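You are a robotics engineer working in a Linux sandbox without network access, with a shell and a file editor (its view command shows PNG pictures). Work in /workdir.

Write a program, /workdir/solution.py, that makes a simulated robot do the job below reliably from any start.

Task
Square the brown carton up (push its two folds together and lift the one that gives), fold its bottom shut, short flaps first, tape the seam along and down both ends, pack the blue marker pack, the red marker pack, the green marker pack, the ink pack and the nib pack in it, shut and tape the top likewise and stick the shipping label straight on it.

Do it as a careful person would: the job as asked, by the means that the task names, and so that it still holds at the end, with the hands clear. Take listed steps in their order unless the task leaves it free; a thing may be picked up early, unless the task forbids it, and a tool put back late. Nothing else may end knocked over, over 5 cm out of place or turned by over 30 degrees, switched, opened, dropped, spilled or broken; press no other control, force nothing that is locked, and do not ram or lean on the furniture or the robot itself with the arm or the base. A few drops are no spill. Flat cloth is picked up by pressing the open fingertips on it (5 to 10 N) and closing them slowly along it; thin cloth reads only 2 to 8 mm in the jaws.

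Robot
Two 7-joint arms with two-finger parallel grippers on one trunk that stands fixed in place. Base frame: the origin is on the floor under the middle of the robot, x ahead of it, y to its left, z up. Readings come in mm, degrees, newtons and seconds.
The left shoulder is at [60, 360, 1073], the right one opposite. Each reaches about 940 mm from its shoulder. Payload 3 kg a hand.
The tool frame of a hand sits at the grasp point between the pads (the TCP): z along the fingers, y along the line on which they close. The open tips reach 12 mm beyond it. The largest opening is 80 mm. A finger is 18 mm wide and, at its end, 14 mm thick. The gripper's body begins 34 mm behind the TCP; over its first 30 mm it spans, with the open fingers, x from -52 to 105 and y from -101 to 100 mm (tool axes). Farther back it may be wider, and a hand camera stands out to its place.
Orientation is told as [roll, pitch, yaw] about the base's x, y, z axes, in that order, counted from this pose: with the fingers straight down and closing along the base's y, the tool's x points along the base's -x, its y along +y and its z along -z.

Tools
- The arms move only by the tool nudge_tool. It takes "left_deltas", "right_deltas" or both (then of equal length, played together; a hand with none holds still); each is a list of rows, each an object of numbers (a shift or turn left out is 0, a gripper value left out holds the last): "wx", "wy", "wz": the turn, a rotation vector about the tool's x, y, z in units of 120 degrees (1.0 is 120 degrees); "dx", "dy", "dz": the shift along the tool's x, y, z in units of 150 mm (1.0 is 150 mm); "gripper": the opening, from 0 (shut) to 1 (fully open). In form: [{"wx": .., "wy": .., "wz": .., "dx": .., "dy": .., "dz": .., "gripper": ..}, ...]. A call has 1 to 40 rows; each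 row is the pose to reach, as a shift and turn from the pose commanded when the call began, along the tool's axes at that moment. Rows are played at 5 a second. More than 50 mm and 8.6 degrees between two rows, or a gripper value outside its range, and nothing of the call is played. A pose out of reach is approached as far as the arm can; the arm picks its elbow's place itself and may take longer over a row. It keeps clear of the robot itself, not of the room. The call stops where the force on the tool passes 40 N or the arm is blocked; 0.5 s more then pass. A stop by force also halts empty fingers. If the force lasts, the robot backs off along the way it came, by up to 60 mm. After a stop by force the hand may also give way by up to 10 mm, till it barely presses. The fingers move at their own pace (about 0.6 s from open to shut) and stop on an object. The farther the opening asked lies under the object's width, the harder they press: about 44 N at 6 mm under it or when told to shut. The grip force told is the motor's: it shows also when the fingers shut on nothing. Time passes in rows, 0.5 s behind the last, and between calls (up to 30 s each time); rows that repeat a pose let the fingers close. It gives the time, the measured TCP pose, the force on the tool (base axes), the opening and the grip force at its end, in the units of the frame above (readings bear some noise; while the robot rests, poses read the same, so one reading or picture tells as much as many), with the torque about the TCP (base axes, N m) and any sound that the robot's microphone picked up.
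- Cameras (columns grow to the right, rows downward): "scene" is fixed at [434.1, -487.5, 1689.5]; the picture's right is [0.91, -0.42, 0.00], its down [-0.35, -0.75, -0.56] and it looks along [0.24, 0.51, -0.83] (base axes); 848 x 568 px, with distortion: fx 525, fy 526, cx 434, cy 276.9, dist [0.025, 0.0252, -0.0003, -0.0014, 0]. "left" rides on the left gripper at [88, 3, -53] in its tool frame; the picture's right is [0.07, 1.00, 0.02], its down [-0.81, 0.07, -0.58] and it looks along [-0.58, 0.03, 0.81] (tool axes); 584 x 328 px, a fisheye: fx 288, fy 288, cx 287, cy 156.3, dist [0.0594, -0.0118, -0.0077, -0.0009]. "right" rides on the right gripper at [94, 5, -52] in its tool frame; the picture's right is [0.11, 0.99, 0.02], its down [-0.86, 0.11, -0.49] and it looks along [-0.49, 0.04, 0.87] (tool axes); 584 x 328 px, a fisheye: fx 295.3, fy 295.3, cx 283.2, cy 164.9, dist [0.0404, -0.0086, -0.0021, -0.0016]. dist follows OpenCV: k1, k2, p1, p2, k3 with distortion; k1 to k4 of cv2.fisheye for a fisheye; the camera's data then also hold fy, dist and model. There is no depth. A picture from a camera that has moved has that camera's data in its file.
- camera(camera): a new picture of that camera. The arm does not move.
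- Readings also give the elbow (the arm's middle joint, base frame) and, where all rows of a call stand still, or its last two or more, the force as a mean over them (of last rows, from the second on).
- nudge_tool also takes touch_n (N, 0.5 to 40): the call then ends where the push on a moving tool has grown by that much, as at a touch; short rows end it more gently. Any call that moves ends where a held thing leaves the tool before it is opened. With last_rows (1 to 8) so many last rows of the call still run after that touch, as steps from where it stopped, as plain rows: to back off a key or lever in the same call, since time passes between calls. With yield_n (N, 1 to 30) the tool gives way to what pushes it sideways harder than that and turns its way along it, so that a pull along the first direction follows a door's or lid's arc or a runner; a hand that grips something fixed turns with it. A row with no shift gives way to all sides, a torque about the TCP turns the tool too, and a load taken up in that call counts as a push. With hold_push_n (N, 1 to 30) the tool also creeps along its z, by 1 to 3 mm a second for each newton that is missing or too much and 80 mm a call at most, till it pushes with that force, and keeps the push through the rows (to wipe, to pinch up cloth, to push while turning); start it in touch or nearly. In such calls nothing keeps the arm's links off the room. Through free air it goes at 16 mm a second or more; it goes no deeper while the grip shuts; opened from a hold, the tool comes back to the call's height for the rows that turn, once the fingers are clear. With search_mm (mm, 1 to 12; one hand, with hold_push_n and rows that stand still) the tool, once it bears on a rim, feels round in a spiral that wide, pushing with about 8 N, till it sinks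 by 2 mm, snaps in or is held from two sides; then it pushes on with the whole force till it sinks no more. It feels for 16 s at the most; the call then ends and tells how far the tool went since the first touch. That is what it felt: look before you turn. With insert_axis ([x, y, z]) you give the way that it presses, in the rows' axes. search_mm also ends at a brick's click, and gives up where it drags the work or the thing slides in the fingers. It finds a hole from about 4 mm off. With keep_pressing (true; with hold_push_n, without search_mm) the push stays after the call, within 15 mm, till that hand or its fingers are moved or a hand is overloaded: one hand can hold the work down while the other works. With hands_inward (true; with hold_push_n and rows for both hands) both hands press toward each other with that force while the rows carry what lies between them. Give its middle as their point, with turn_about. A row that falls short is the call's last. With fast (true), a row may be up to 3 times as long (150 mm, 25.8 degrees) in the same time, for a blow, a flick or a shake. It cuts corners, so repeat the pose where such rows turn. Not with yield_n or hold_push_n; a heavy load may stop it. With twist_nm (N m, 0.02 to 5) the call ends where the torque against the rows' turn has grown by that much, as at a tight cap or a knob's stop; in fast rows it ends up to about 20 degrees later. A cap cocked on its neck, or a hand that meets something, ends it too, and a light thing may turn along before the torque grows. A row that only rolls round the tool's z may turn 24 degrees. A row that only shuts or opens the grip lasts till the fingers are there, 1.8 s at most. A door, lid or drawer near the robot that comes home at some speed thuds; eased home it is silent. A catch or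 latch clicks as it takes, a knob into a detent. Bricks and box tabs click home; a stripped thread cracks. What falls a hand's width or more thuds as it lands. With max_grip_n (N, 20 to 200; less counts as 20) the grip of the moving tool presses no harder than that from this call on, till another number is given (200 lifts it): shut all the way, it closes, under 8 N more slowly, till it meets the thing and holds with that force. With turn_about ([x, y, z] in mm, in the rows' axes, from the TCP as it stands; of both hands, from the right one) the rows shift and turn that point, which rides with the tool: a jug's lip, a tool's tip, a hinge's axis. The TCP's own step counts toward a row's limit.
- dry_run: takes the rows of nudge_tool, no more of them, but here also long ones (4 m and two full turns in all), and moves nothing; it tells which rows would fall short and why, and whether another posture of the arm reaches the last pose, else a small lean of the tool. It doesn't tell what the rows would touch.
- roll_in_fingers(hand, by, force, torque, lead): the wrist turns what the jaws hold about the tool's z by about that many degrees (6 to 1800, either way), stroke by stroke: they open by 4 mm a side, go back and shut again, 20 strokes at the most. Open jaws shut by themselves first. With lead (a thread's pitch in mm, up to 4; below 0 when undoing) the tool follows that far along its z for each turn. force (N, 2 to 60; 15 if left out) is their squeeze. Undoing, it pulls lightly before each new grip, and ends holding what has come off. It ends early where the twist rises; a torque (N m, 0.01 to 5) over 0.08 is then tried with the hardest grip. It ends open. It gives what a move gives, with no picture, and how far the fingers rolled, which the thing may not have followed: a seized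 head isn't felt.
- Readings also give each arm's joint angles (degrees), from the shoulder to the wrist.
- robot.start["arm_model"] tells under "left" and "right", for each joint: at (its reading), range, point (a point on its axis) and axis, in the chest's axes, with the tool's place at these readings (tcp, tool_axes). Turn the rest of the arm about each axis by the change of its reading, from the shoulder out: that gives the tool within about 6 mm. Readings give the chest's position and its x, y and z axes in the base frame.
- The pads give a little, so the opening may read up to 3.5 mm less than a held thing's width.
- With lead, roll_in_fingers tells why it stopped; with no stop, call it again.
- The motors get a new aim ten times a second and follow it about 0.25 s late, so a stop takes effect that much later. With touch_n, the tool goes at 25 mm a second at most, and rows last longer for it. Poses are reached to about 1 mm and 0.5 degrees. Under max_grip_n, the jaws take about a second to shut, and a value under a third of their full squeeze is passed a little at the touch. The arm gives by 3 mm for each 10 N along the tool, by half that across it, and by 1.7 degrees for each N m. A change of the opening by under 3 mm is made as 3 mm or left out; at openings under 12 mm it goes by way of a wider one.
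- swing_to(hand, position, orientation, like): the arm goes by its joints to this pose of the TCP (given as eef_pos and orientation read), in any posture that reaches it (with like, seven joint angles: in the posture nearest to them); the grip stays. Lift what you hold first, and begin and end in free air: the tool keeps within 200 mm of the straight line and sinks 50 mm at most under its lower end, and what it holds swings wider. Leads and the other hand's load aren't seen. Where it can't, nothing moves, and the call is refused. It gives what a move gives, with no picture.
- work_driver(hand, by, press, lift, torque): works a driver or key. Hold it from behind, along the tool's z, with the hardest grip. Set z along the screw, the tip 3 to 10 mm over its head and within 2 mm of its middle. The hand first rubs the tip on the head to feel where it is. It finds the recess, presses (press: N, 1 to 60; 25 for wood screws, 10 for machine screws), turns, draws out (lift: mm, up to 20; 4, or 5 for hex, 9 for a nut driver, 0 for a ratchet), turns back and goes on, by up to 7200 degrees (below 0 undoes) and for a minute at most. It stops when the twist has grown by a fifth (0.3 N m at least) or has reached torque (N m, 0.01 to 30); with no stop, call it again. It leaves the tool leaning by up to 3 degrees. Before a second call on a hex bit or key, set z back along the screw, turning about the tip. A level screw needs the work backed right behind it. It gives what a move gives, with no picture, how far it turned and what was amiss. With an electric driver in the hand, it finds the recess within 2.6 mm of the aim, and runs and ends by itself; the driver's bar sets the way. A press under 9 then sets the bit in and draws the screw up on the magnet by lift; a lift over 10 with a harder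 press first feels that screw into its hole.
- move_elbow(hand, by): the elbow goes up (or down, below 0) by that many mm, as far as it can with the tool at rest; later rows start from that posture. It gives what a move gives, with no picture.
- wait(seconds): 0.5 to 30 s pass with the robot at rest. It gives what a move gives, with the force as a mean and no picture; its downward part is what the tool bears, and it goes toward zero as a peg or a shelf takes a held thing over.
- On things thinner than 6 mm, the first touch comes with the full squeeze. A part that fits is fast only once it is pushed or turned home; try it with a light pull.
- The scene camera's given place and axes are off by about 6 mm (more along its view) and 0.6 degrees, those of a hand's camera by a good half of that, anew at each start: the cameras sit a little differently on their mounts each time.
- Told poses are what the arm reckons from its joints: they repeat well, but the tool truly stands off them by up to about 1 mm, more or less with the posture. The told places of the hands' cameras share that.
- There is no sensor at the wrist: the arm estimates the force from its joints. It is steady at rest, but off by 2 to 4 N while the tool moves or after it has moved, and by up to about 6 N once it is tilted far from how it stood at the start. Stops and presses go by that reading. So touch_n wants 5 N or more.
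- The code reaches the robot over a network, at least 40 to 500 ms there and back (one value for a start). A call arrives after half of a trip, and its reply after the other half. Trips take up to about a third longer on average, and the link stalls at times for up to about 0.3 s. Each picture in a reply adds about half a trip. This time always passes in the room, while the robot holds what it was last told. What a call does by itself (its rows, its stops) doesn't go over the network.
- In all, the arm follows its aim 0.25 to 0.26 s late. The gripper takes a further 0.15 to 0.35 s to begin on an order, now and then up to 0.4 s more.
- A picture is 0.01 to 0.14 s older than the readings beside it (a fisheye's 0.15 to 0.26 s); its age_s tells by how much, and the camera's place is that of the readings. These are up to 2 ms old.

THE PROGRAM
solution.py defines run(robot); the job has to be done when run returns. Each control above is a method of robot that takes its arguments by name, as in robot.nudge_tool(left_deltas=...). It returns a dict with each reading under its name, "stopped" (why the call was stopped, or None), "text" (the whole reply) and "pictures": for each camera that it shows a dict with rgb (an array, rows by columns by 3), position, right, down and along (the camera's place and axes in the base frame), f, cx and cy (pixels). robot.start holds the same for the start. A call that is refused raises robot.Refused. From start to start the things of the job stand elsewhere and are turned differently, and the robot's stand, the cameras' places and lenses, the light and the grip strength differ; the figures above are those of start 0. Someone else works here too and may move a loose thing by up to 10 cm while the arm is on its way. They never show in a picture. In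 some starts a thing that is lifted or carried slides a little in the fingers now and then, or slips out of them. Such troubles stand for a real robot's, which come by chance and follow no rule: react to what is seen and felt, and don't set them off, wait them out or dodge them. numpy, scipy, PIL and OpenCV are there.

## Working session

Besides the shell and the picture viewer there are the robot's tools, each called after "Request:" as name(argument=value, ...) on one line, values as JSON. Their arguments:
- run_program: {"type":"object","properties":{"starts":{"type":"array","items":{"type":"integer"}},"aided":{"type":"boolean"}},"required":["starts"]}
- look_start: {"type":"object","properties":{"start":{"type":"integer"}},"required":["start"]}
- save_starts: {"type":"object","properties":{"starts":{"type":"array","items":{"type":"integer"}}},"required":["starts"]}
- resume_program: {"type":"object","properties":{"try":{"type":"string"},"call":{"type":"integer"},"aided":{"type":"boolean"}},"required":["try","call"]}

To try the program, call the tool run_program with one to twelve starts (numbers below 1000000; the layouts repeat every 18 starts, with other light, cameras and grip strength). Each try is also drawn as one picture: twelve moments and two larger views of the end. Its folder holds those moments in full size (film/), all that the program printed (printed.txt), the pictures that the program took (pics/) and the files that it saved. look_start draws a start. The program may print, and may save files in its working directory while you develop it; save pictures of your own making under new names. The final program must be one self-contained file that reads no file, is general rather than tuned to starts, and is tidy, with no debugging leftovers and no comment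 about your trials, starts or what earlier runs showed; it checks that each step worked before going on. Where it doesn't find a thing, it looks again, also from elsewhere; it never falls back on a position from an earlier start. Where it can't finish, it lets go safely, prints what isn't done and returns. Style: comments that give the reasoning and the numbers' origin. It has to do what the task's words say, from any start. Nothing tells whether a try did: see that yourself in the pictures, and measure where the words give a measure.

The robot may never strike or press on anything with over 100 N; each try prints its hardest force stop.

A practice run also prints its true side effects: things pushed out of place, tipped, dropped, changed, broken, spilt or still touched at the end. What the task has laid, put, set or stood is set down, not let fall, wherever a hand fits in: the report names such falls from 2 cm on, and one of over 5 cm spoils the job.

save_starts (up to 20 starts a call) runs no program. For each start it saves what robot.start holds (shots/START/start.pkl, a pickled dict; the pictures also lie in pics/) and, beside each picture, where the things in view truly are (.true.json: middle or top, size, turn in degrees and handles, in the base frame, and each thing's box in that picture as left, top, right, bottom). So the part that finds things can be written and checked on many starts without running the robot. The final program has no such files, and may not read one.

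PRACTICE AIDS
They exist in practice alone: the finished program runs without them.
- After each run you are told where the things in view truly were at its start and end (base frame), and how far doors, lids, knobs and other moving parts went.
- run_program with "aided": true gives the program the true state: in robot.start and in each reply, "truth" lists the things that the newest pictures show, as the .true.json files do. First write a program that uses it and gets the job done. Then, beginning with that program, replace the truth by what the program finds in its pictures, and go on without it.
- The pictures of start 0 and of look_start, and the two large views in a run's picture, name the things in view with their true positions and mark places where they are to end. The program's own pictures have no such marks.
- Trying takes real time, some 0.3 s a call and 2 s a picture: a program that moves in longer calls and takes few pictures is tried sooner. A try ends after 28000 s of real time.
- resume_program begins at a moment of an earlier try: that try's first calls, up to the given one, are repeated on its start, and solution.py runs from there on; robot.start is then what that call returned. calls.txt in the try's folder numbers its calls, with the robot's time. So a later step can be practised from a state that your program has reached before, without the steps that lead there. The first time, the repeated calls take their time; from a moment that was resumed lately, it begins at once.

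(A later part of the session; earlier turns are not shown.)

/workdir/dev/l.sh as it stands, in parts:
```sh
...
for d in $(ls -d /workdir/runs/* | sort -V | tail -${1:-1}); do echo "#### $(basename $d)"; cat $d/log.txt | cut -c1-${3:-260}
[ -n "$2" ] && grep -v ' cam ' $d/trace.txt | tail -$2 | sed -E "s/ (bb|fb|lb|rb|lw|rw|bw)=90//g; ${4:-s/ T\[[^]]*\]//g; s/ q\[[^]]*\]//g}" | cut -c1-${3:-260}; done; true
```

View /workdir/tmp/m.png

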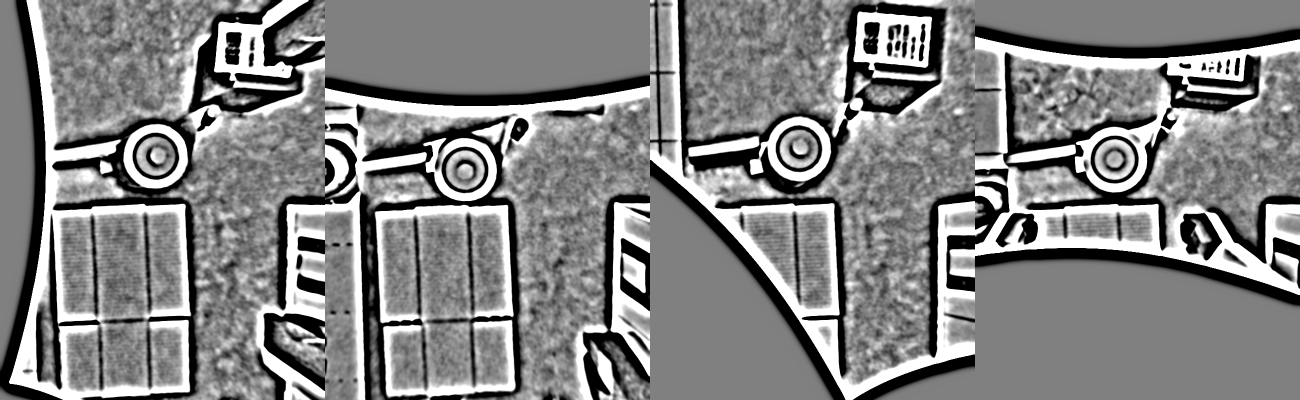

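```bash
cd /workdir && awk '/^def run/,0' runs/010_start4/solution.py; cut -c1-170 runs/010_start4/log.txt | head -24; cut -c1-170 runs/011_start4/log.txt | head -8;  cut -c1-170 runs/012_start4/log.txt | head -6; for r in 021 022 023; do echo == $r; awk '/^def run/,0' runs/${r}_start4/solution.py | head -16; done; sed -E 's/ (bb|fb|lb|rb|lw|rw|bw)=90//g' runs/023_start4/log.txt | cut -c1-170 | head -12;  sed -E 's/ (bb|fb|lb|rb|lw|rw|bw)=90//g' runs/024_start4/log.txt | cut -c1-170 | head -8
```

```text
def run(robot):
    b = Bot(robot)
    c = b.truth['brown carton']
    z0 = 740
    Rz = rot('z', c['yaw']+90)
    O = V(c['centre'][0], c['centre'][1], z0)
    W = lambda x, y, z: O + Rz @ V(x, y, z)
    RL = Rz @ rot('x',-7) @ rpy(0, 0, -90)
    PL = lambda y, z: tipped(RL, W(0, y, z), (-9, 0, 12))
    RR = Rz @ rpy(5, 0, 0)
    PR = lambda y, z: tipped(RR, W(0, y, z), (0, -40, 12))
    b.go(left=(PL(112,3.5),RL), right=(PR(-264, 100), RR, 80))
    b.go(right=(PR(-264, 7.5), RR), step=15)
    b.go(left=(PL(98, 3.5), RL), right=(PR(-248, 7.5), RR), step=4, hold=3)
    brief(b,'squeezed')
    zl=3.5
    def arc(a, sq, dz=0, sh=0):
        r=np.radians(a)
        return (PL(110-sq/2+sh, zl), RL), (PR(-110-150*np.cos(r)-3.5*np.sin(r)+sq/2+sh, 2.3+150*np.sin(r)+dz), RR)
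    for a, sq in ((4,24),(8,22),(14,14),(22,9),(32,7),(42,6)):
        l, r = arc(a, sq, -min(5,a/4))
        b.go(left=l, right=r, step=6, hold=3); brief(b, f'{a}')
    if b.truth['brown carton left wall']['now']<20: return
    RL = Rz @ rot('x',-28) @ rpy(0, 0, -90)
    zl=10
    for a, sq, sh in ((52,6,-50),(62,6,-60),(72,6,-60),(80,3,-60)):
        l, r = arc(a, sq, -5, sh)
        b.go(left=l, right=r, step=6, hold=3); brief(b, f'{a}')
    b.cam('right')
    b.go(left=(PL(70,zl),RL),right=arc(88,0,-8,-60)[1], step=6, hold=3); brief(b,'press')
    b.go(left=(PL(250,200),RL)); brief(b,'left away')
    prev=88
    for top in (100,120,140,155):
        b.go(right=[arc(a,0,-8,-60)[1] for a in np.linspace(prev,top,8)], step=10, hold=3); brief(b,f'over {top}')
        for a in range(top-10,70,-15):
            b.go(right=arc(a,0,-2,-60)[1], step=10, hold=3); brief(b,f'   back {a}')
            prev=a
    b.cam('right')
3 squeezed t=17 lF=[-1,21,-1] e=11.6 g=0.0 rF=[-3,-22,3] e=11.2 g=80.1 c=[697,76,742] yaw=-89 tilt=0 lw=2
4 4 t=18 lF=[-1,21,0] e=11.7 g=0.0 rF=[-1,-20,0] e=11.3 g=80.1 c=[697,76,742] yaw=-89 tilt=0 lw=3
5 8 t=20 lF=[-1,20,0] e=10.2 g=0.0 rF=[-1,-20,0] e=10.7 g=80.1 c=[697,76,742] yaw=-89 tilt=0 lw=7
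6 14 t=22 lF=[-1,13,1] e=6.7 g=0.0 rF=[-1,-12,2] e=6.9 g=80.1 c=[697,76,742] yaw=-89 tilt=0 lw=13
7 22 t=24 lF=[0,8,-1] e=4.6 g=0.0 rF=[1,-7,2] e=5.1 g=80.1 c=[696,76,742] yaw=-89 tilt=0 lw=20
8 32 t=26 lF=[0,8,0] e=4.1 g=0.0 rF=[0,-8,1] e=4.3 g=80.1 c=[696,76,742] yaw=-89 tilt=0 lw=30
9 42 t=28 lF=[0,8,-1] e=4.0 g=0.0 rF=[-1,-7,2] e=3.8 g=80.1 c=[696,76,742] yaw=-89 tilt=0 lw=40
10 52 t=31 lF=[-2,9,7] e=7.1 g=0.0 rF=[-1,-4,7] e=4.0 g=80.1 c=[698,28,747] yaw=-89 tilt=3 lw=52
11 62 t=33 lF=[-2,14,8] e=7.9 g=0.0 rF=[-1,-5,4] e=4.8 g=80.1 c=[699,19,747] yaw=-89 tilt=3 lw=62
12 72 t=36 lF=[-2,13,7] e=7.6 g=0.0 rF=[-1,-7,6] e=6.0 g=80.1 c=[699,19,748] yaw=-89 tilt=3 lw=73
13 80 t=38 lF=[-2,10,8] e=6.7 g=0.0 rF=[1,-8,12] e=6.2 g=80.1 c=[699,18,748] yaw=-89 tilt=3 lw=81
15 press t=40 lF=[-2,0,10] e=5.6 g=0.0 rF=[0,-5,14] e=8.0 g=79.8 c=[698,21,742] yaw=-89 tilt=0 lw=84 rw=84
16 left away t=42 lF=[0,2,0] e=0.5 g=0.0 rF=[0,-4,14] e=8.0 g=79.8 c=[698,21,742] yaw=-89 tilt=0 bw=96 rw=84
17 over 100 t=45 lF=[-1,0,1] e=0.6 g=0.0 rF=[0,-2,16] e=9.9 g=79.3 c=[698,21,742] yaw=-89 tilt=0 bw=83 rw=97
18    back 90 t=47 lF=[-1,0,1] e=0.6 g=0.0 rF=[1,0,5] e=2.9 g=79.8 c=[698,22,742] yaw=-89 tilt=0 bw=94 rw=86
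19    back 75 t=49 lF=[-1,0,1] e=0.8 g=0.0 rF=[-1,1,2] e=0.4 g=79.6 c=[695,53,742] yaw=-89 tilt=0 lw=41 rw=41
20 over 120 t=53 lF=[-1,0,1] e=0.8 g=0.0 rF=[0,-1,2] e=0.7 g=79.6 c=[695,53,742] yaw=-89 tilt=0 lw=41 rw=41
21    back 110 t=55 lF=[-2,1,2] e=0.7 g=0.0 rF=[0,1,0] e=0.5 g=79.6 c=[695,53,742] yaw=-89 tilt=0 lw=41 rw=41
22    back 95 t=57 lF=[-1,1,2] e=0.7 g=0.0 rF=[0,1,1] e=0.6 g=79.6 c=[695,53,742] yaw=-89 tilt=0 lw=41 rw=41
23    back 80 t=59 lF=[-1,1,2] e=0.8 g=0.0 rF=[-2,2,2] e=0.2 g=79.6 c=[695,53,742] yaw=-89 tilt=0 lw=41 rw=41
24 over 140 t=65 lF=[-2,1,2] e=0.8 g=0.0 rF=[0,-2,2] e=1.1 g=79.6 c=[694,79,742] yaw=-88 tilt=0 lw=33
25    back 130 t=67 lF=[-1,1,2] e=0.7 g=0.0 rF=[0,0,2] e=0.5 g=79.6 c=[694,79,742] yaw=-88 tilt=0 lw=33 rw=33
26    back 115 t=69 lF=[-1,1,2] e=0.7 g=0.0 rF=[-1,0,2] e=0.4 g=79.6 c=[694,79,742] yaw=-88 tilt=0 lw=33 rw=33
27    back 100 t=71 lF=[-1,1,2] e=0.8 g=0.0 rF=[1,0,0] e=0.8 g=79.6 c=[694,79,742] yaw=-88 tilt=0 lw=33 rw=33
0 start t=45 lF=[-1,0,1] e=0.0 g=0.0 rF=[0,-2,16] e=0.0 g=79.3 c=[698,21,742] yaw=-89 tilt=0 lw=97
1 over 120 t=49 lF=[-3,1,2] e=0.2 g=0.0 rF=[0,-2,2] e=8.1 g=79.6 c=[697,-10,742] yaw=-89 tilt=0 lw=133
2 over 135 t=51 lF=[-2,1,1] e=0.6 g=0.0 rF=[-4,-10,29] e=11.4 g=80.1 c=[699,14,742] yaw=-89 tilt=0 lw=135
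3 over 150 t=52 STOP stopped in row 4 (right hand): the force on the tool passed its limit at 45 N (the readings are from after the stop); the commanded pose is now the m
4    back 140 t=54 lF=[-2,1,2] e=0.5 g=0.0 rF=[-3,-10,27] e=16.6 g=80.1 c=[702,23,742] yaw=-89 tilt=0 lw=135
5    back 130 t=57 lF=[-2,1,2] e=0.2 g=0.0 rF=[1,1,2] e=1.9 g=79.6 c=[699,13,742] yaw=-89 tilt=0 lw=134
6    back 120 t=59 lF=[-2,1,2] e=0.2 g=0.0 rF=[-2,1,2] e=2.5 g=79.6 c=[699,14,742] yaw=-89 tilt=0 lw=124
7    back 110 t=62 lF=[-1,1,3] e=0.4 g=0.0 rF=[-2,2,1] e=2.1 g=79.6 c=[699,15,742] yaw=-89 tilt=0 lw=113
1 rel t=51 lF=[-2,1,2] e=0.1 g=0.0 rF=[-1,1,0] e=0.8 g=79.6 c=[697,-9,742] yaw=-89 tilt=0 lw=119 rw=119
2 rel t=54 lF=[-2,1,2] e=0.0 g=0.0 rF=[0,0,2] e=0.9 g=79.6 c=[697,-5,742] yaw=-89 tilt=0 lw=101 rw=101
3 rel t=57 lF=[-2,1,2] e=0.1 g=0.0 rF=[0,1,0] e=1.1 g=79.6 c=[697,-5,742] yaw=-89 tilt=0 lw=77 rw=77
4 rel t=60 lF=[-2,0,2] e=0.1 g=0.0 rF=[1,1,1] e=1.1 g=79.6 c=[697,-5,742] yaw=-89 tilt=0 lw=77 rw=77
5 rel t=63 lF=[-2,0,2] e=0.1 g=0.0 rF=[-1,0,0] e=1.2 g=79.6 c=[697,-5,742] yaw=-89 tilt=0 lw=77 rw=77
6 wait t=84 lF=[-2,0,2] e=0.2 g=0.0 rF=[0,0,0] e=1.2 g=79.6 c=[697,-5,742] yaw=-89 tilt=0 lw=77 rw=77
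== 021
def run(robot):
    b = Bot(robot)
    R=rpy(0,0,90)
    b.go(right=(V(715,-40,1000),R)); brief(b,'over')
    b.go(right=(V(715,-40,966),R),step=6,hold=3); brief(b,'down')
    b.grip('right',30); brief(b,'open')
    b.go(right=(V(715,-125,966),R)); b.grip('right',0); brief(b,'regrip')
    f=b.truth['brown carton left bottom flap']; print(f)
    H=V(*f['pivot']); ax=V(*f['axis']); ax/=np.linalg.norm(ax)
    n=np.cross(ax,V(0,0,1))   # inward
    print(n)
    RL=rot(ax,-35)@rpy(0,0,np.degrees(np.arctan2(n[1],n[0]))+90)
    def at(a,r=58,off=7):
        return (tipped(RL,H+rot(ax,a)@(V(0,0,r)-off*n),(0,0,8)),RL,0)
    b.go(left=(at(0,off=40)[0]+V(0,0,80),RL)); b.go(left=at(0,off=30),hold=3); brief(b,'pre')
    for a in (0,10,20,40,60,75,90):
== 022
def run(robot):
    b = Bot(robot)
    R=rpy(0,0,0)
    b.go(right=(V(630,-115,1010),R)); brief(b,'over')
    b.go(right=(V(630,-115,967),R),step=6,hold=3); brief(b,'down')
    b.grip('right',30); brief(b,'open')
    b.go(right=(V(540,-115,972),rpy(0,-25,0))); b.grip('right',0); brief(b,'regrip')
    c=V(630,-38,740)
    RL=rpy(0,0,-90)
    P=short_path(c+V(110,25,173),V(-1,0,0),RL)
    b.go(left=(P[0][0]+V(35,0,60),RL,0)); b.go(left=(P[0][0]+V(35,0,0),RL),hold=3); brief(b,'pre')
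    for k in (1,4,7,10,11):
        b.go(left=P[max(0,k-3) if k<11 else 10:k],hold=4,step=6); brief(b,f'k{k}')
    b.cam('scene')
    b.go(left=(P[-1][0]+V(0,0,140),RL)); brief(b,'up')
    f=b.truth['brown carton front bottom flap']; print(f['centre'])
== 023
def run(robot):
    b = Bot(robot)
    R=rpy(0,0,0)
    b.go(right=(V(630,-57,1010),R)); brief(b,'over')
    b.go(right=(V(630,-57,967),R),step=6,hold=3); brief(b,'down')
    b.grip('right',30); brief(b,'open')
    b.go(right=(V(550,-57,974),rpy(0,-15,0))); b.grip('right',0); brief(b,'regrip')
    c=V(630,20,740)
    RL=rpy(0,0,-90)
    P=short_path(c+V(110,15,173),V(-1,0,0),RL); RF=rot('y',-12)@RL
    b.go(left=(P[0][0]+V(35,0,60),RF,0)); b.go(left=(P[0][0]+V(35,0,0),RF),hold=3); brief(b,'pre')
    for k in (1,4,7,10,11):
        b.go(left=P[max(0,k-3) if k<11 else 10:k],hold=4,step=6); brief(b,f'k{k}')
    b.cam('scene')
    b.go(left=(P[-1][0]+V(0,0,140),RL)); brief(b,'up')
    f=b.truth['brown carton front bottom flap']; print(f['centre'])
1 over t=109 lF=[-2,1,1] e=0.1 g=0.0 rF=[1,0,2] e=1.1 g=3.4 c=[664,91,903] yaw=-180 tilt=88 bb=-2 lw=77 rw=77
2 down t=112 lF=[-2,1,1] e=0.1 g=0.0 rF=[1,0,6] e=1.3 g=3.4 c=[664,93,867] yaw=-180 tilt=90 lw=76 rw=76
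3 open t=114 lF=[-2,1,1] e=0.0 g=0.0 rF=[-1,0,2] e=0.2 g=30.4 c=[664,93,866] yaw=-180 tilt=90 lw=76 rw=76
5 regrip t=117 lF=[-2,2,1] e=0.1 g=0.0 rF=[0,-1,1] e=0.9 g=3.4 c=[665,92,866] yaw=180 tilt=90 bw=104 rw=76
7 pre t=123 lF=[-1,0,0] e=0.7 g=0.0 rF=[-2,0,1] e=0.4 g=3.4 c=[667,92,866] yaw=180 tilt=90 lw=76 rw=76
8 k1 t=126 lF=[2,0,1] e=0.7 g=0.0 rF=[-2,-1,2] e=0.4 g=3.4 c=[638,97,866] yaw=180 tilt=90 lb=5 lw=87 rw=87
9 k4 t=128 lF=[4,0,2] e=1.3 g=0.0 rF=[-3,-1,1] e=1.1 g=3.4 c=[599,95,866] yaw=-180 tilt=90 lb=11 lw=101 rw=101
10 k7 t=131 lF=[10,1,24] e=15.0 g=0.0 rF=[-7,-4,2] e=1.9 g=3.6 c=[593,97,866] yaw=-179 tilt=90 bb=-4 lb=26 lw=103 rw=103
11 k10 t=132 STOP stopped in row 5 (left hand): the force on the tool passed its limit at 44 N (the readings are from after the stop); the commanded pose is now the measu
12 k11 t=134 STOP stopped in row 7 (left hand): the force on the tool passed its limit at 42 N (the readings are from after the stop); the commanded pose is now the measu
14 up t=136 lF=[0,0,-1] e=3.6 g=0.0 rF=[0,2,4] e=2.8 g=3.4 c=[649,95,867] yaw=180 tilt=90 bb=-2 lb=16 lw=83 rw=83
[649.0, 95.0, 956.0]
4 pinch t=155 lF=[0,0,0] e=1.0 g=3.4 rF=[-1,0,0] e=0.0 g=3.4 c=[561,-31,866] yaw=-90 tilt=90 lb=50 lw=87 rw=87
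8 pre t=164 lF=[-2,0,0] e=1.0 g=3.4 rF=[1,1,-1] e=0.7 g=0.0 c=[562,-31,866] yaw=-90 tilt=90 lb=50 lw=87 rw=87
9 k1 t=166 lF=[-2,-1,0] e=1.0 g=3.4 rF=[-1,-2,0] e=1.0 g=0.0 c=[562,-31,866] yaw=-90 tilt=90 lb=50 lw=87 rw=87
10 k4 t=169 lF=[-1,2,0] e=0.9 g=3.4 rF=[-1,-3,5] e=2.3 g=0.0 c=[562,-30,866] yaw=-90 tilt=90 lb=50 lw=93 rb=16 rw=93
11 k7 t=172 lF=[0,0,0] e=0.8 g=3.4 rF=[0,-1,7] e=2.0 g=0.0 c=[562,-30,866] yaw=-90 tilt=90 lb=50 lw=93 rb=45 rw=93
12 k10 t=174 lF=[0,-1,0] e=0.9 g=3.4 rF=[0,2,8] e=3.7 g=0.0 c=[562,-30,867] yaw=-89 tilt=90 lb=50 lw=92 rb=92 rw=92
13 k11 t=176 lF=[0,-3,1] e=1.3 g=3.4 rF=[0,6,6] e=3.6 g=0.0 c=[561,-31,867] yaw=-89 tilt=90 lb=50 lw=88 rb=112 rw=88
14 up t=178 lF=[-1,0,0] e=1.2 g=3.4 rF=[-1,0,-2] e=0.2 g=0.0 c=[562,-31,867] yaw=-90 tilt=90 lb=50 lw=87 rb=58 rw=87
```

```bash
cd /workdir && sed -E 's/ (bb|fb|lb|rb|lw|rw|bw)=90//g' runs/022_start4/log.txt | cut -c1-170 | head -12; sed -E 's/ (bb|fb|lb|rb|lw|rw|bw)=90//g' runs/028_start4/log.txt | cut -c1-170 | grep -v '^\[' | head -24; head -3 runs/024_start4/calls.txt; sed -n 36,60p runs/024_start4/calls.txt | cut -c1-100 | head -3
```

```text
1 over t=109 lF=[-1,1,1] e=0.0 g=0.0 rF=[0,0,2] e=0.4 g=3.4 c=[665,32,903] yaw=-180 tilt=88 bb=-2 lw=77 rw=77
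2 down t=112 lF=[-1,1,1] e=0.1 g=0.0 rF=[0,0,6] e=1.3 g=3.4 c=[664,35,867] yaw=-180 tilt=90 lw=77 rw=77
3 open t=114 lF=[-1,1,1] e=0.0 g=0.0 rF=[0,-1,3] e=0.8 g=30.4 c=[664,35,866] yaw=-180 tilt=90 lw=77 rw=77
5 regrip t=117 lF=[-2,1,1] e=0.0 g=0.0 rF=[0,1,1] e=1.2 g=3.4 c=[657,34,866] yaw=180 tilt=90 bw=104 rw=76
[6] REACH t=121.4 stop=None
    l p=[768.5, 14.6, 1042.7] o=[-0.2, -2.2, -89.8] err=[ 318.3 -384.9   -7.6] F=[-0.2, -0.5, 0.2] gap=0.0 q=[15, 64, 38, 28, -31, 93, -58]
    r p=[539.2, -115.1, 972.9] o=[0.0, -25.0, -0.2] err=[-0.8 -0.1  0.9] F=[-1.6, 0.2, 0.6] gap=3.4 q=[-22, 0, 48, 141, -35, 19, 58] left hand out of reach, approached as
0  t=178 lF=[-1,0,0] e=0.0 g=3.4 rF=[-1,0,-2] e=0.0 g=0.0 c=[562,-31,867] yaw=-90 tilt=90 lb=50 lw=87 rb=58 rw=87
7 side t=193 lF=[-5,3,2] e=0.7 g=3.4 rF=[-1,-1,0] e=1.0 g=0.0 c=[562,-31,866] yaw=-90 tilt=90 lb=50 lw=87 rb=58 rw=87
10 68 50 25 t=204 lF=[-5,1,3] e=0.6 g=3.4 rF=[0,0,4] e=0.8 g=80.1 c=[561,-31,866] yaw=-90 tilt=90 lb=50 lw=87 rb=58 rw=87
11 56 30 25 t=206 lF=[-5,-1,3] e=0.4 g=3.4 rF=[0,2,4] e=1.4 g=80.1 c=[561,-31,866] yaw=-91 tilt=90 lb=63 lw=87 rb=58 rw=87
12 46 8 25 t=208 lF=[-5,-2,2] e=0.5 g=3.4 rF=[-1,4,6] e=2.7 g=80.1 c=[560,-32,866] yaw=-91 tilt=90 lb=82 lw=87 rb=58 rw=87
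13 46 6 18 t=209 lF=[-4,-1,2] e=0.5 g=3.4 rF=[-1,6,8] e=3.2 g=79.6 c=[560,-32,866] yaw=-91 tilt=90 lb=85 lw=87 rb=60 rw=87
14 50 4 10 t=211 lF=[-3,-3,2] e=0.9 g=3.4 rF=[-4,3,9] e=3.4 g=80.1 c=[559,-32,866] yaw=-92 tilt=90 lb=85 lw=87 rb=74 rw=87
15 54 1 0 t=213 lF=[-4,1,2] e=0.4 g=3.4 rF=[-1,1,7] e=1.7 g=80.1 c=[560,-31,866] yaw=-91 tilt=90 lw=87 rw=87
16 a10 t=215 lF=[-6,0,4] e=0.2 g=3.4 rF=[0,1,7] e=1.6 g=80.1 c=[560,-31,867] yaw=-91 tilt=90 fb=10 lw=87 rw=87
17 a25 t=217 lF=[-7,0,6] e=0.6 g=3.4 rF=[1,1,7] e=1.6 g=80.1 c=[561,-31,866] yaw=-91 tilt=90 fb=24 lw=87 rw=87
18 a45 t=219 lF=[-6,0,3] e=0.7 g=3.4 rF=[0,1,7] e=1.6 g=80.1 c=[560,-31,867] yaw=-91 tilt=90 fb=44 lw=87 rw=87
19 a60 t=221 lF=[-5,0,5] e=0.5 g=3.4 rF=[1,1,7] e=1.6 g=80.1 c=[560,-31,866] yaw=-91 tilt=90 fb=60 lw=87 rw=87
20 a70 t=223 lF=[-6,1,6] e=0.6 g=3.4 rF=[1,1,7] e=1.6 g=80.1 c=[561,-31,866] yaw=-91 tilt=90 fb=70 lw=87 rw=87
22 up t=225 lF=[-5,1,6] e=0.6 g=3.4 rF=[0,0,1] e=1.0 g=80.1 c=[562,-31,867] yaw=-91 tilt=90 fb=70 lb=89 lw=87 rb=88 rw=87
24 back t=231 lF=[-3,2,1] e=0.6 g=3.4 rF=[-2,0,3] e=0.9 g=80.1 c=[561,-30,867] yaw=-91 tilt=90 fb=40 lb=88 lw=88 rb=83 rw=88
26 rel t=234 lF=[-4,0,3] e=0.8 g=30.4 rF=[0,-1,2] e=0.9 g=80.1 c=[561,-30,866] yaw=-91 tilt=90 fb=37 lb=88 lw=88 rb=82 rw=88
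29 side t=239 lF=[-4,2,2] e=0.7 g=3.4 rF=[-1,0,3] e=0.9 g=80.1 c=[563,-32,866] yaw=-90 tilt=90 fb=37 lb=88 lw=88 rb=82 rw=88
30 a10 t=241 lF=[-3,2,3] e=0.9 g=3.4 rF=[0,0,2] e=0.9 g=80.1 c=[562,-35,866] yaw=-90 tilt=90 bb=9 fb=34 lb=87 lw=88 rb=83 rw=88
31 a25 t=243 lF=[-4,2,6] e=1.0 g=3.4 rF=[0,0,2] e=1.0 g=80.1 c=[560,-38,866] yaw=-90 tilt=90 bb=23 fb=28 ft=2 lb=85 rb=84
32 a45 t=245 lF=[-4,2,6] e=0.9 g=3.4 rF=[0,0,2] e=1.0 g=80.1 c=[562,-38,866] yaw=-90 tilt=90 bb=44 fb=30 lb=86 lw=89 rb=87 rw=89
33 a60 t=247 lF=[-4,1,6] e=0.9 g=3.4 rF=[0,0,2] e=1.0 g=80.1 c=[563,-38,866] yaw=-90 tilt=90 bb=59 fb=30 lb=87 lw=89 rb=88 rw=89
34 a70 t=249 lF=[-4,1,7] e=0.9 g=3.4 rF=[0,0,2] e=1.0 g=80.1 c=[562,-37,867] yaw=-90 tilt=90 bb=70 fb=30 lb=88 lw=89 rb=89 rw=89
35 back t=252 lF=[-5,1,3] e=0.5 g=3.4 rF=[0,0,2] e=0.9 g=80.1 c=[563,-38,866] yaw=-90 tilt=90 bb=40 fb=30 lb=85 rb=86
37 rel t=254 lF=[-4,0,2] e=0.4 g=30.4 rF=[0,-1,2] e=0.8 g=80.1 c=[563,-38,866] yaw=-90 tilt=90 bb=33 fb=30 lb=85 rb=85
1 3.3 s nudge_tool
2 5.3 s nudge_tool
3 9.6 s nudge_tool
36 107.2 s nudge_tool
37 109.7 s nudge_tool
38 111.9 s nudge_tool
```

```bash
cd /workdir && awk '/^def run/,0' runs/021_start4/solution.py | tail -6; sed -E 's/ (bb|fb|lb|rb|lw|rw|bw)=90//g' runs/021_start4/log.txt | cut -c1-170 | tail -12; for r in 021 022 023 024 025 026 027 028; do wc -l < runs/${r}_start4/calls.txt; head -1 runs/${r}_start4/log.txt | cut -c1-60; done; ls runs; awk '/^def run/,0' runs/023_start4/solution.py | tail -n +17
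```

```text
    b.go(left=(at(0,off=40)[0]+V(0,0,80),RL)); b.go(left=at(0,off=30),hold=3); brief(b,'pre')
    for a in (0,10,20,40,60,75,90):
        b.go(left=at(a),hold=4,step=6); brief(b,f'a{a}')
    b.cam('scene')
    for a in (75,60,45,30,15,0):
        b.go(left=at(a),hold=4,step=6); brief(b,f'a{a}')
9 a10 t=124 lF=[-2,2,1] e=1.1 g=0.0 rF=[-1,-2,2] e=0.5 g=3.4 c=[560,-33,866] yaw=-90 tilt=90 lb=4 lw=87 rw=87
10 a20 t=126 lF=[-1,4,3] e=1.0 g=0.0 rF=[-1,-2,2] e=0.7 g=3.4 c=[559,-46,866] yaw=-89 tilt=90 lb=7 lw=92 rw=92
11 a40 t=128 lF=[0,5,5] e=2.9 g=0.0 rF=[-2,-3,2] e=0.9 g=3.4 c=[558,-47,866] yaw=-89 tilt=90 lb=24 lw=91 rw=91
12 a60 t=130 lF=[2,3,6] e=2.8 g=0.0 rF=[-2,-3,2] e=0.9 g=3.4 c=[558,-47,866] yaw=-89 tilt=90 lb=44 lw=91 rw=91
13 a75 t=132 lF=[2,2,10] e=4.3 g=0.0 rF=[-2,-2,2] e=0.8 g=3.4 c=[558,-47,867] yaw=-88 tilt=90 lb=62 lw=91 rw=91
14 a90 t=134 lF=[2,0,10] e=3.8 g=0.0 rF=[-3,-1,2] e=0.8 g=3.4 c=[557,-47,867] yaw=-88 tilt=90 lb=96 lw=91 rw=91
16 a75 t=137 lF=[1,1,2] e=1.1 g=0.0 rF=[-2,-2,2] e=0.7 g=3.4 c=[557,-42,867] yaw=-88 tilt=90 lb=72 lw=89 rw=89
17 a60 t=139 lF=[-2,0,0] e=1.0 g=0.0 rF=[-2,-1,2] e=0.3 g=3.4 c=[561,-37,866] yaw=-90 tilt=90 lb=51 lw=89 rw=89
18 a45 t=141 lF=[-3,0,0] e=1.2 g=0.0 rF=[-1,-1,2] e=0.5 g=3.4 c=[561,-33,866] yaw=-90 tilt=90 lb=50 lw=87 rw=87
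19 a30 t=143 lF=[-2,0,0] e=1.1 g=0.0 rF=[-1,-1,2] e=0.5 g=3.4 c=[561,-31,866] yaw=-90 tilt=90 lb=50 lw=87 rw=87
20 a15 t=145 lF=[-2,0,1] e=1.0 g=0.0 rF=[-1,-1,2] e=0.5 g=3.4 c=[561,-31,866] yaw=-90 tilt=90 lb=50 lw=87 rw=87
21 a0 t=147 lF=[-2,0,1] e=1.0 g=0.0 rF=[-1,-1,2] e=0.5 g=3.4 c=[561,-31,866] yaw=-90 tilt=90 lb=50 lw=87 rw=87
56
1 over t=107 lF=[-1,0,1] e=0.2 g=0.0 rF=[0,-1,1] e=1.4 g=3.4
41
1 over t=109 lF=[-1,1,1] e=0.0 g=0.0 rF=[0,0,2] e=0.4 g=3.4 
63
1 over t=109 lF=[-2,1,1] e=0.1 g=0.0 rF=[1,0,2] e=1.1 g=3.4 
81
4 pinch t=155 lF=[0,0,0] e=1.0 g=3.4 rF=[-1,0,0] e=0.0 g=3.4
100
0  t=178 lF=[-1,0,0] e=0.0 g=3.4 rF=[-1,0,-2] e=0.0 g=0.0 c=
115
0  t=178 lF=[-1,0,0] e=0.0 g=3.4 rF=[-1,0,-2] e=0.0 g=0.0 c=
95
0  t=178 lF=[-1,0,0] e=0.0 g=3.4 rF=[-1,0,-2] e=0.0 g=0.0 c=
109
0  t=178 lF=[-1,0,0] e=0.0 g=3.4 rF=[-1,0,-2] e=0.0 g=0.0 c=
002_start15
003_start6
004_start4
005_start4
006_start4
007_start4
008_start4
009_start4
010_start4
011_start4
012_start4
013_start4
014_start4
015_start4
016_start4
017_start4
018_start4
019_start4
020_start4
021_start4
022_start4
023_start4
024_start4
025_start4
026_start4
027_start4
028_start4
029_start4
030_start4
031_start4
032_start4
033_start4
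034_start4
035_start4
036_start4
037_start4
038_start4
039_start4
040_start4
041_start4
042_start4
043_start4
044_start4
045_start4
046_start4
048_start42
049_start42
    p=V(*f['centre'])+V(90,0,17)
    b.go(left=(p+V(0,0,70),rpy(),40)); b.go(left=(p,rpy()),step=10); b.grip('left',0); brief(b,'pinch')
    b.grip('right',30); b.go(right=(V(520,-57,1060),None))
    RR=rpy(0,0,90)
    P=short_path(c+V(-110,-25,173),V(1,0,0),RR)
    b.go(right=(P[0][0]+V(-25,0,80),RR,0)); b.go(right=(P[0][0]+V(-25,0,0),RR),hold=3); brief(b,'pre')
    for k in (1,4,7,10,11):
        b.go(right=P[max(0,k-3) if k<11 else 10:k],hold=4,step=6); brief(b,f'k{k}')
    b.cam('scene')
    b.go(right=(P[-1][0]+V(-20,0,140),RR)); brief(b,'up')
    b.grip('left',30); b.go(left=(p+V(0,0,80),None)); brief(b,'free')
    RL=rot('x',-40)@RL; RR=rot('x',40)@RR
    PL=long_path(c+V(0,75.25,177),V(0,-1,0),RL); PR=long_path(c+V(0,-75.25,177),V(0,1,0),RR)
    b.go(left=(PL[0][0]+V(0,30,80),RL,80),right=(PR[0][0]+V(0,-30,80),RR,80))
    b.go(left=(PL[0][0]+V(0,30,0),RL),right=(PR[0][0]+V(0,-30,0),RR),hold=3); brief(b,'pre')
    for k in range(10):
        b.go(left=PL[k],right=PR[k],hold=3,step=5); brief(b,f'k{k}')
        if b.last['stopped']: break
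    b.cam('scene')
```

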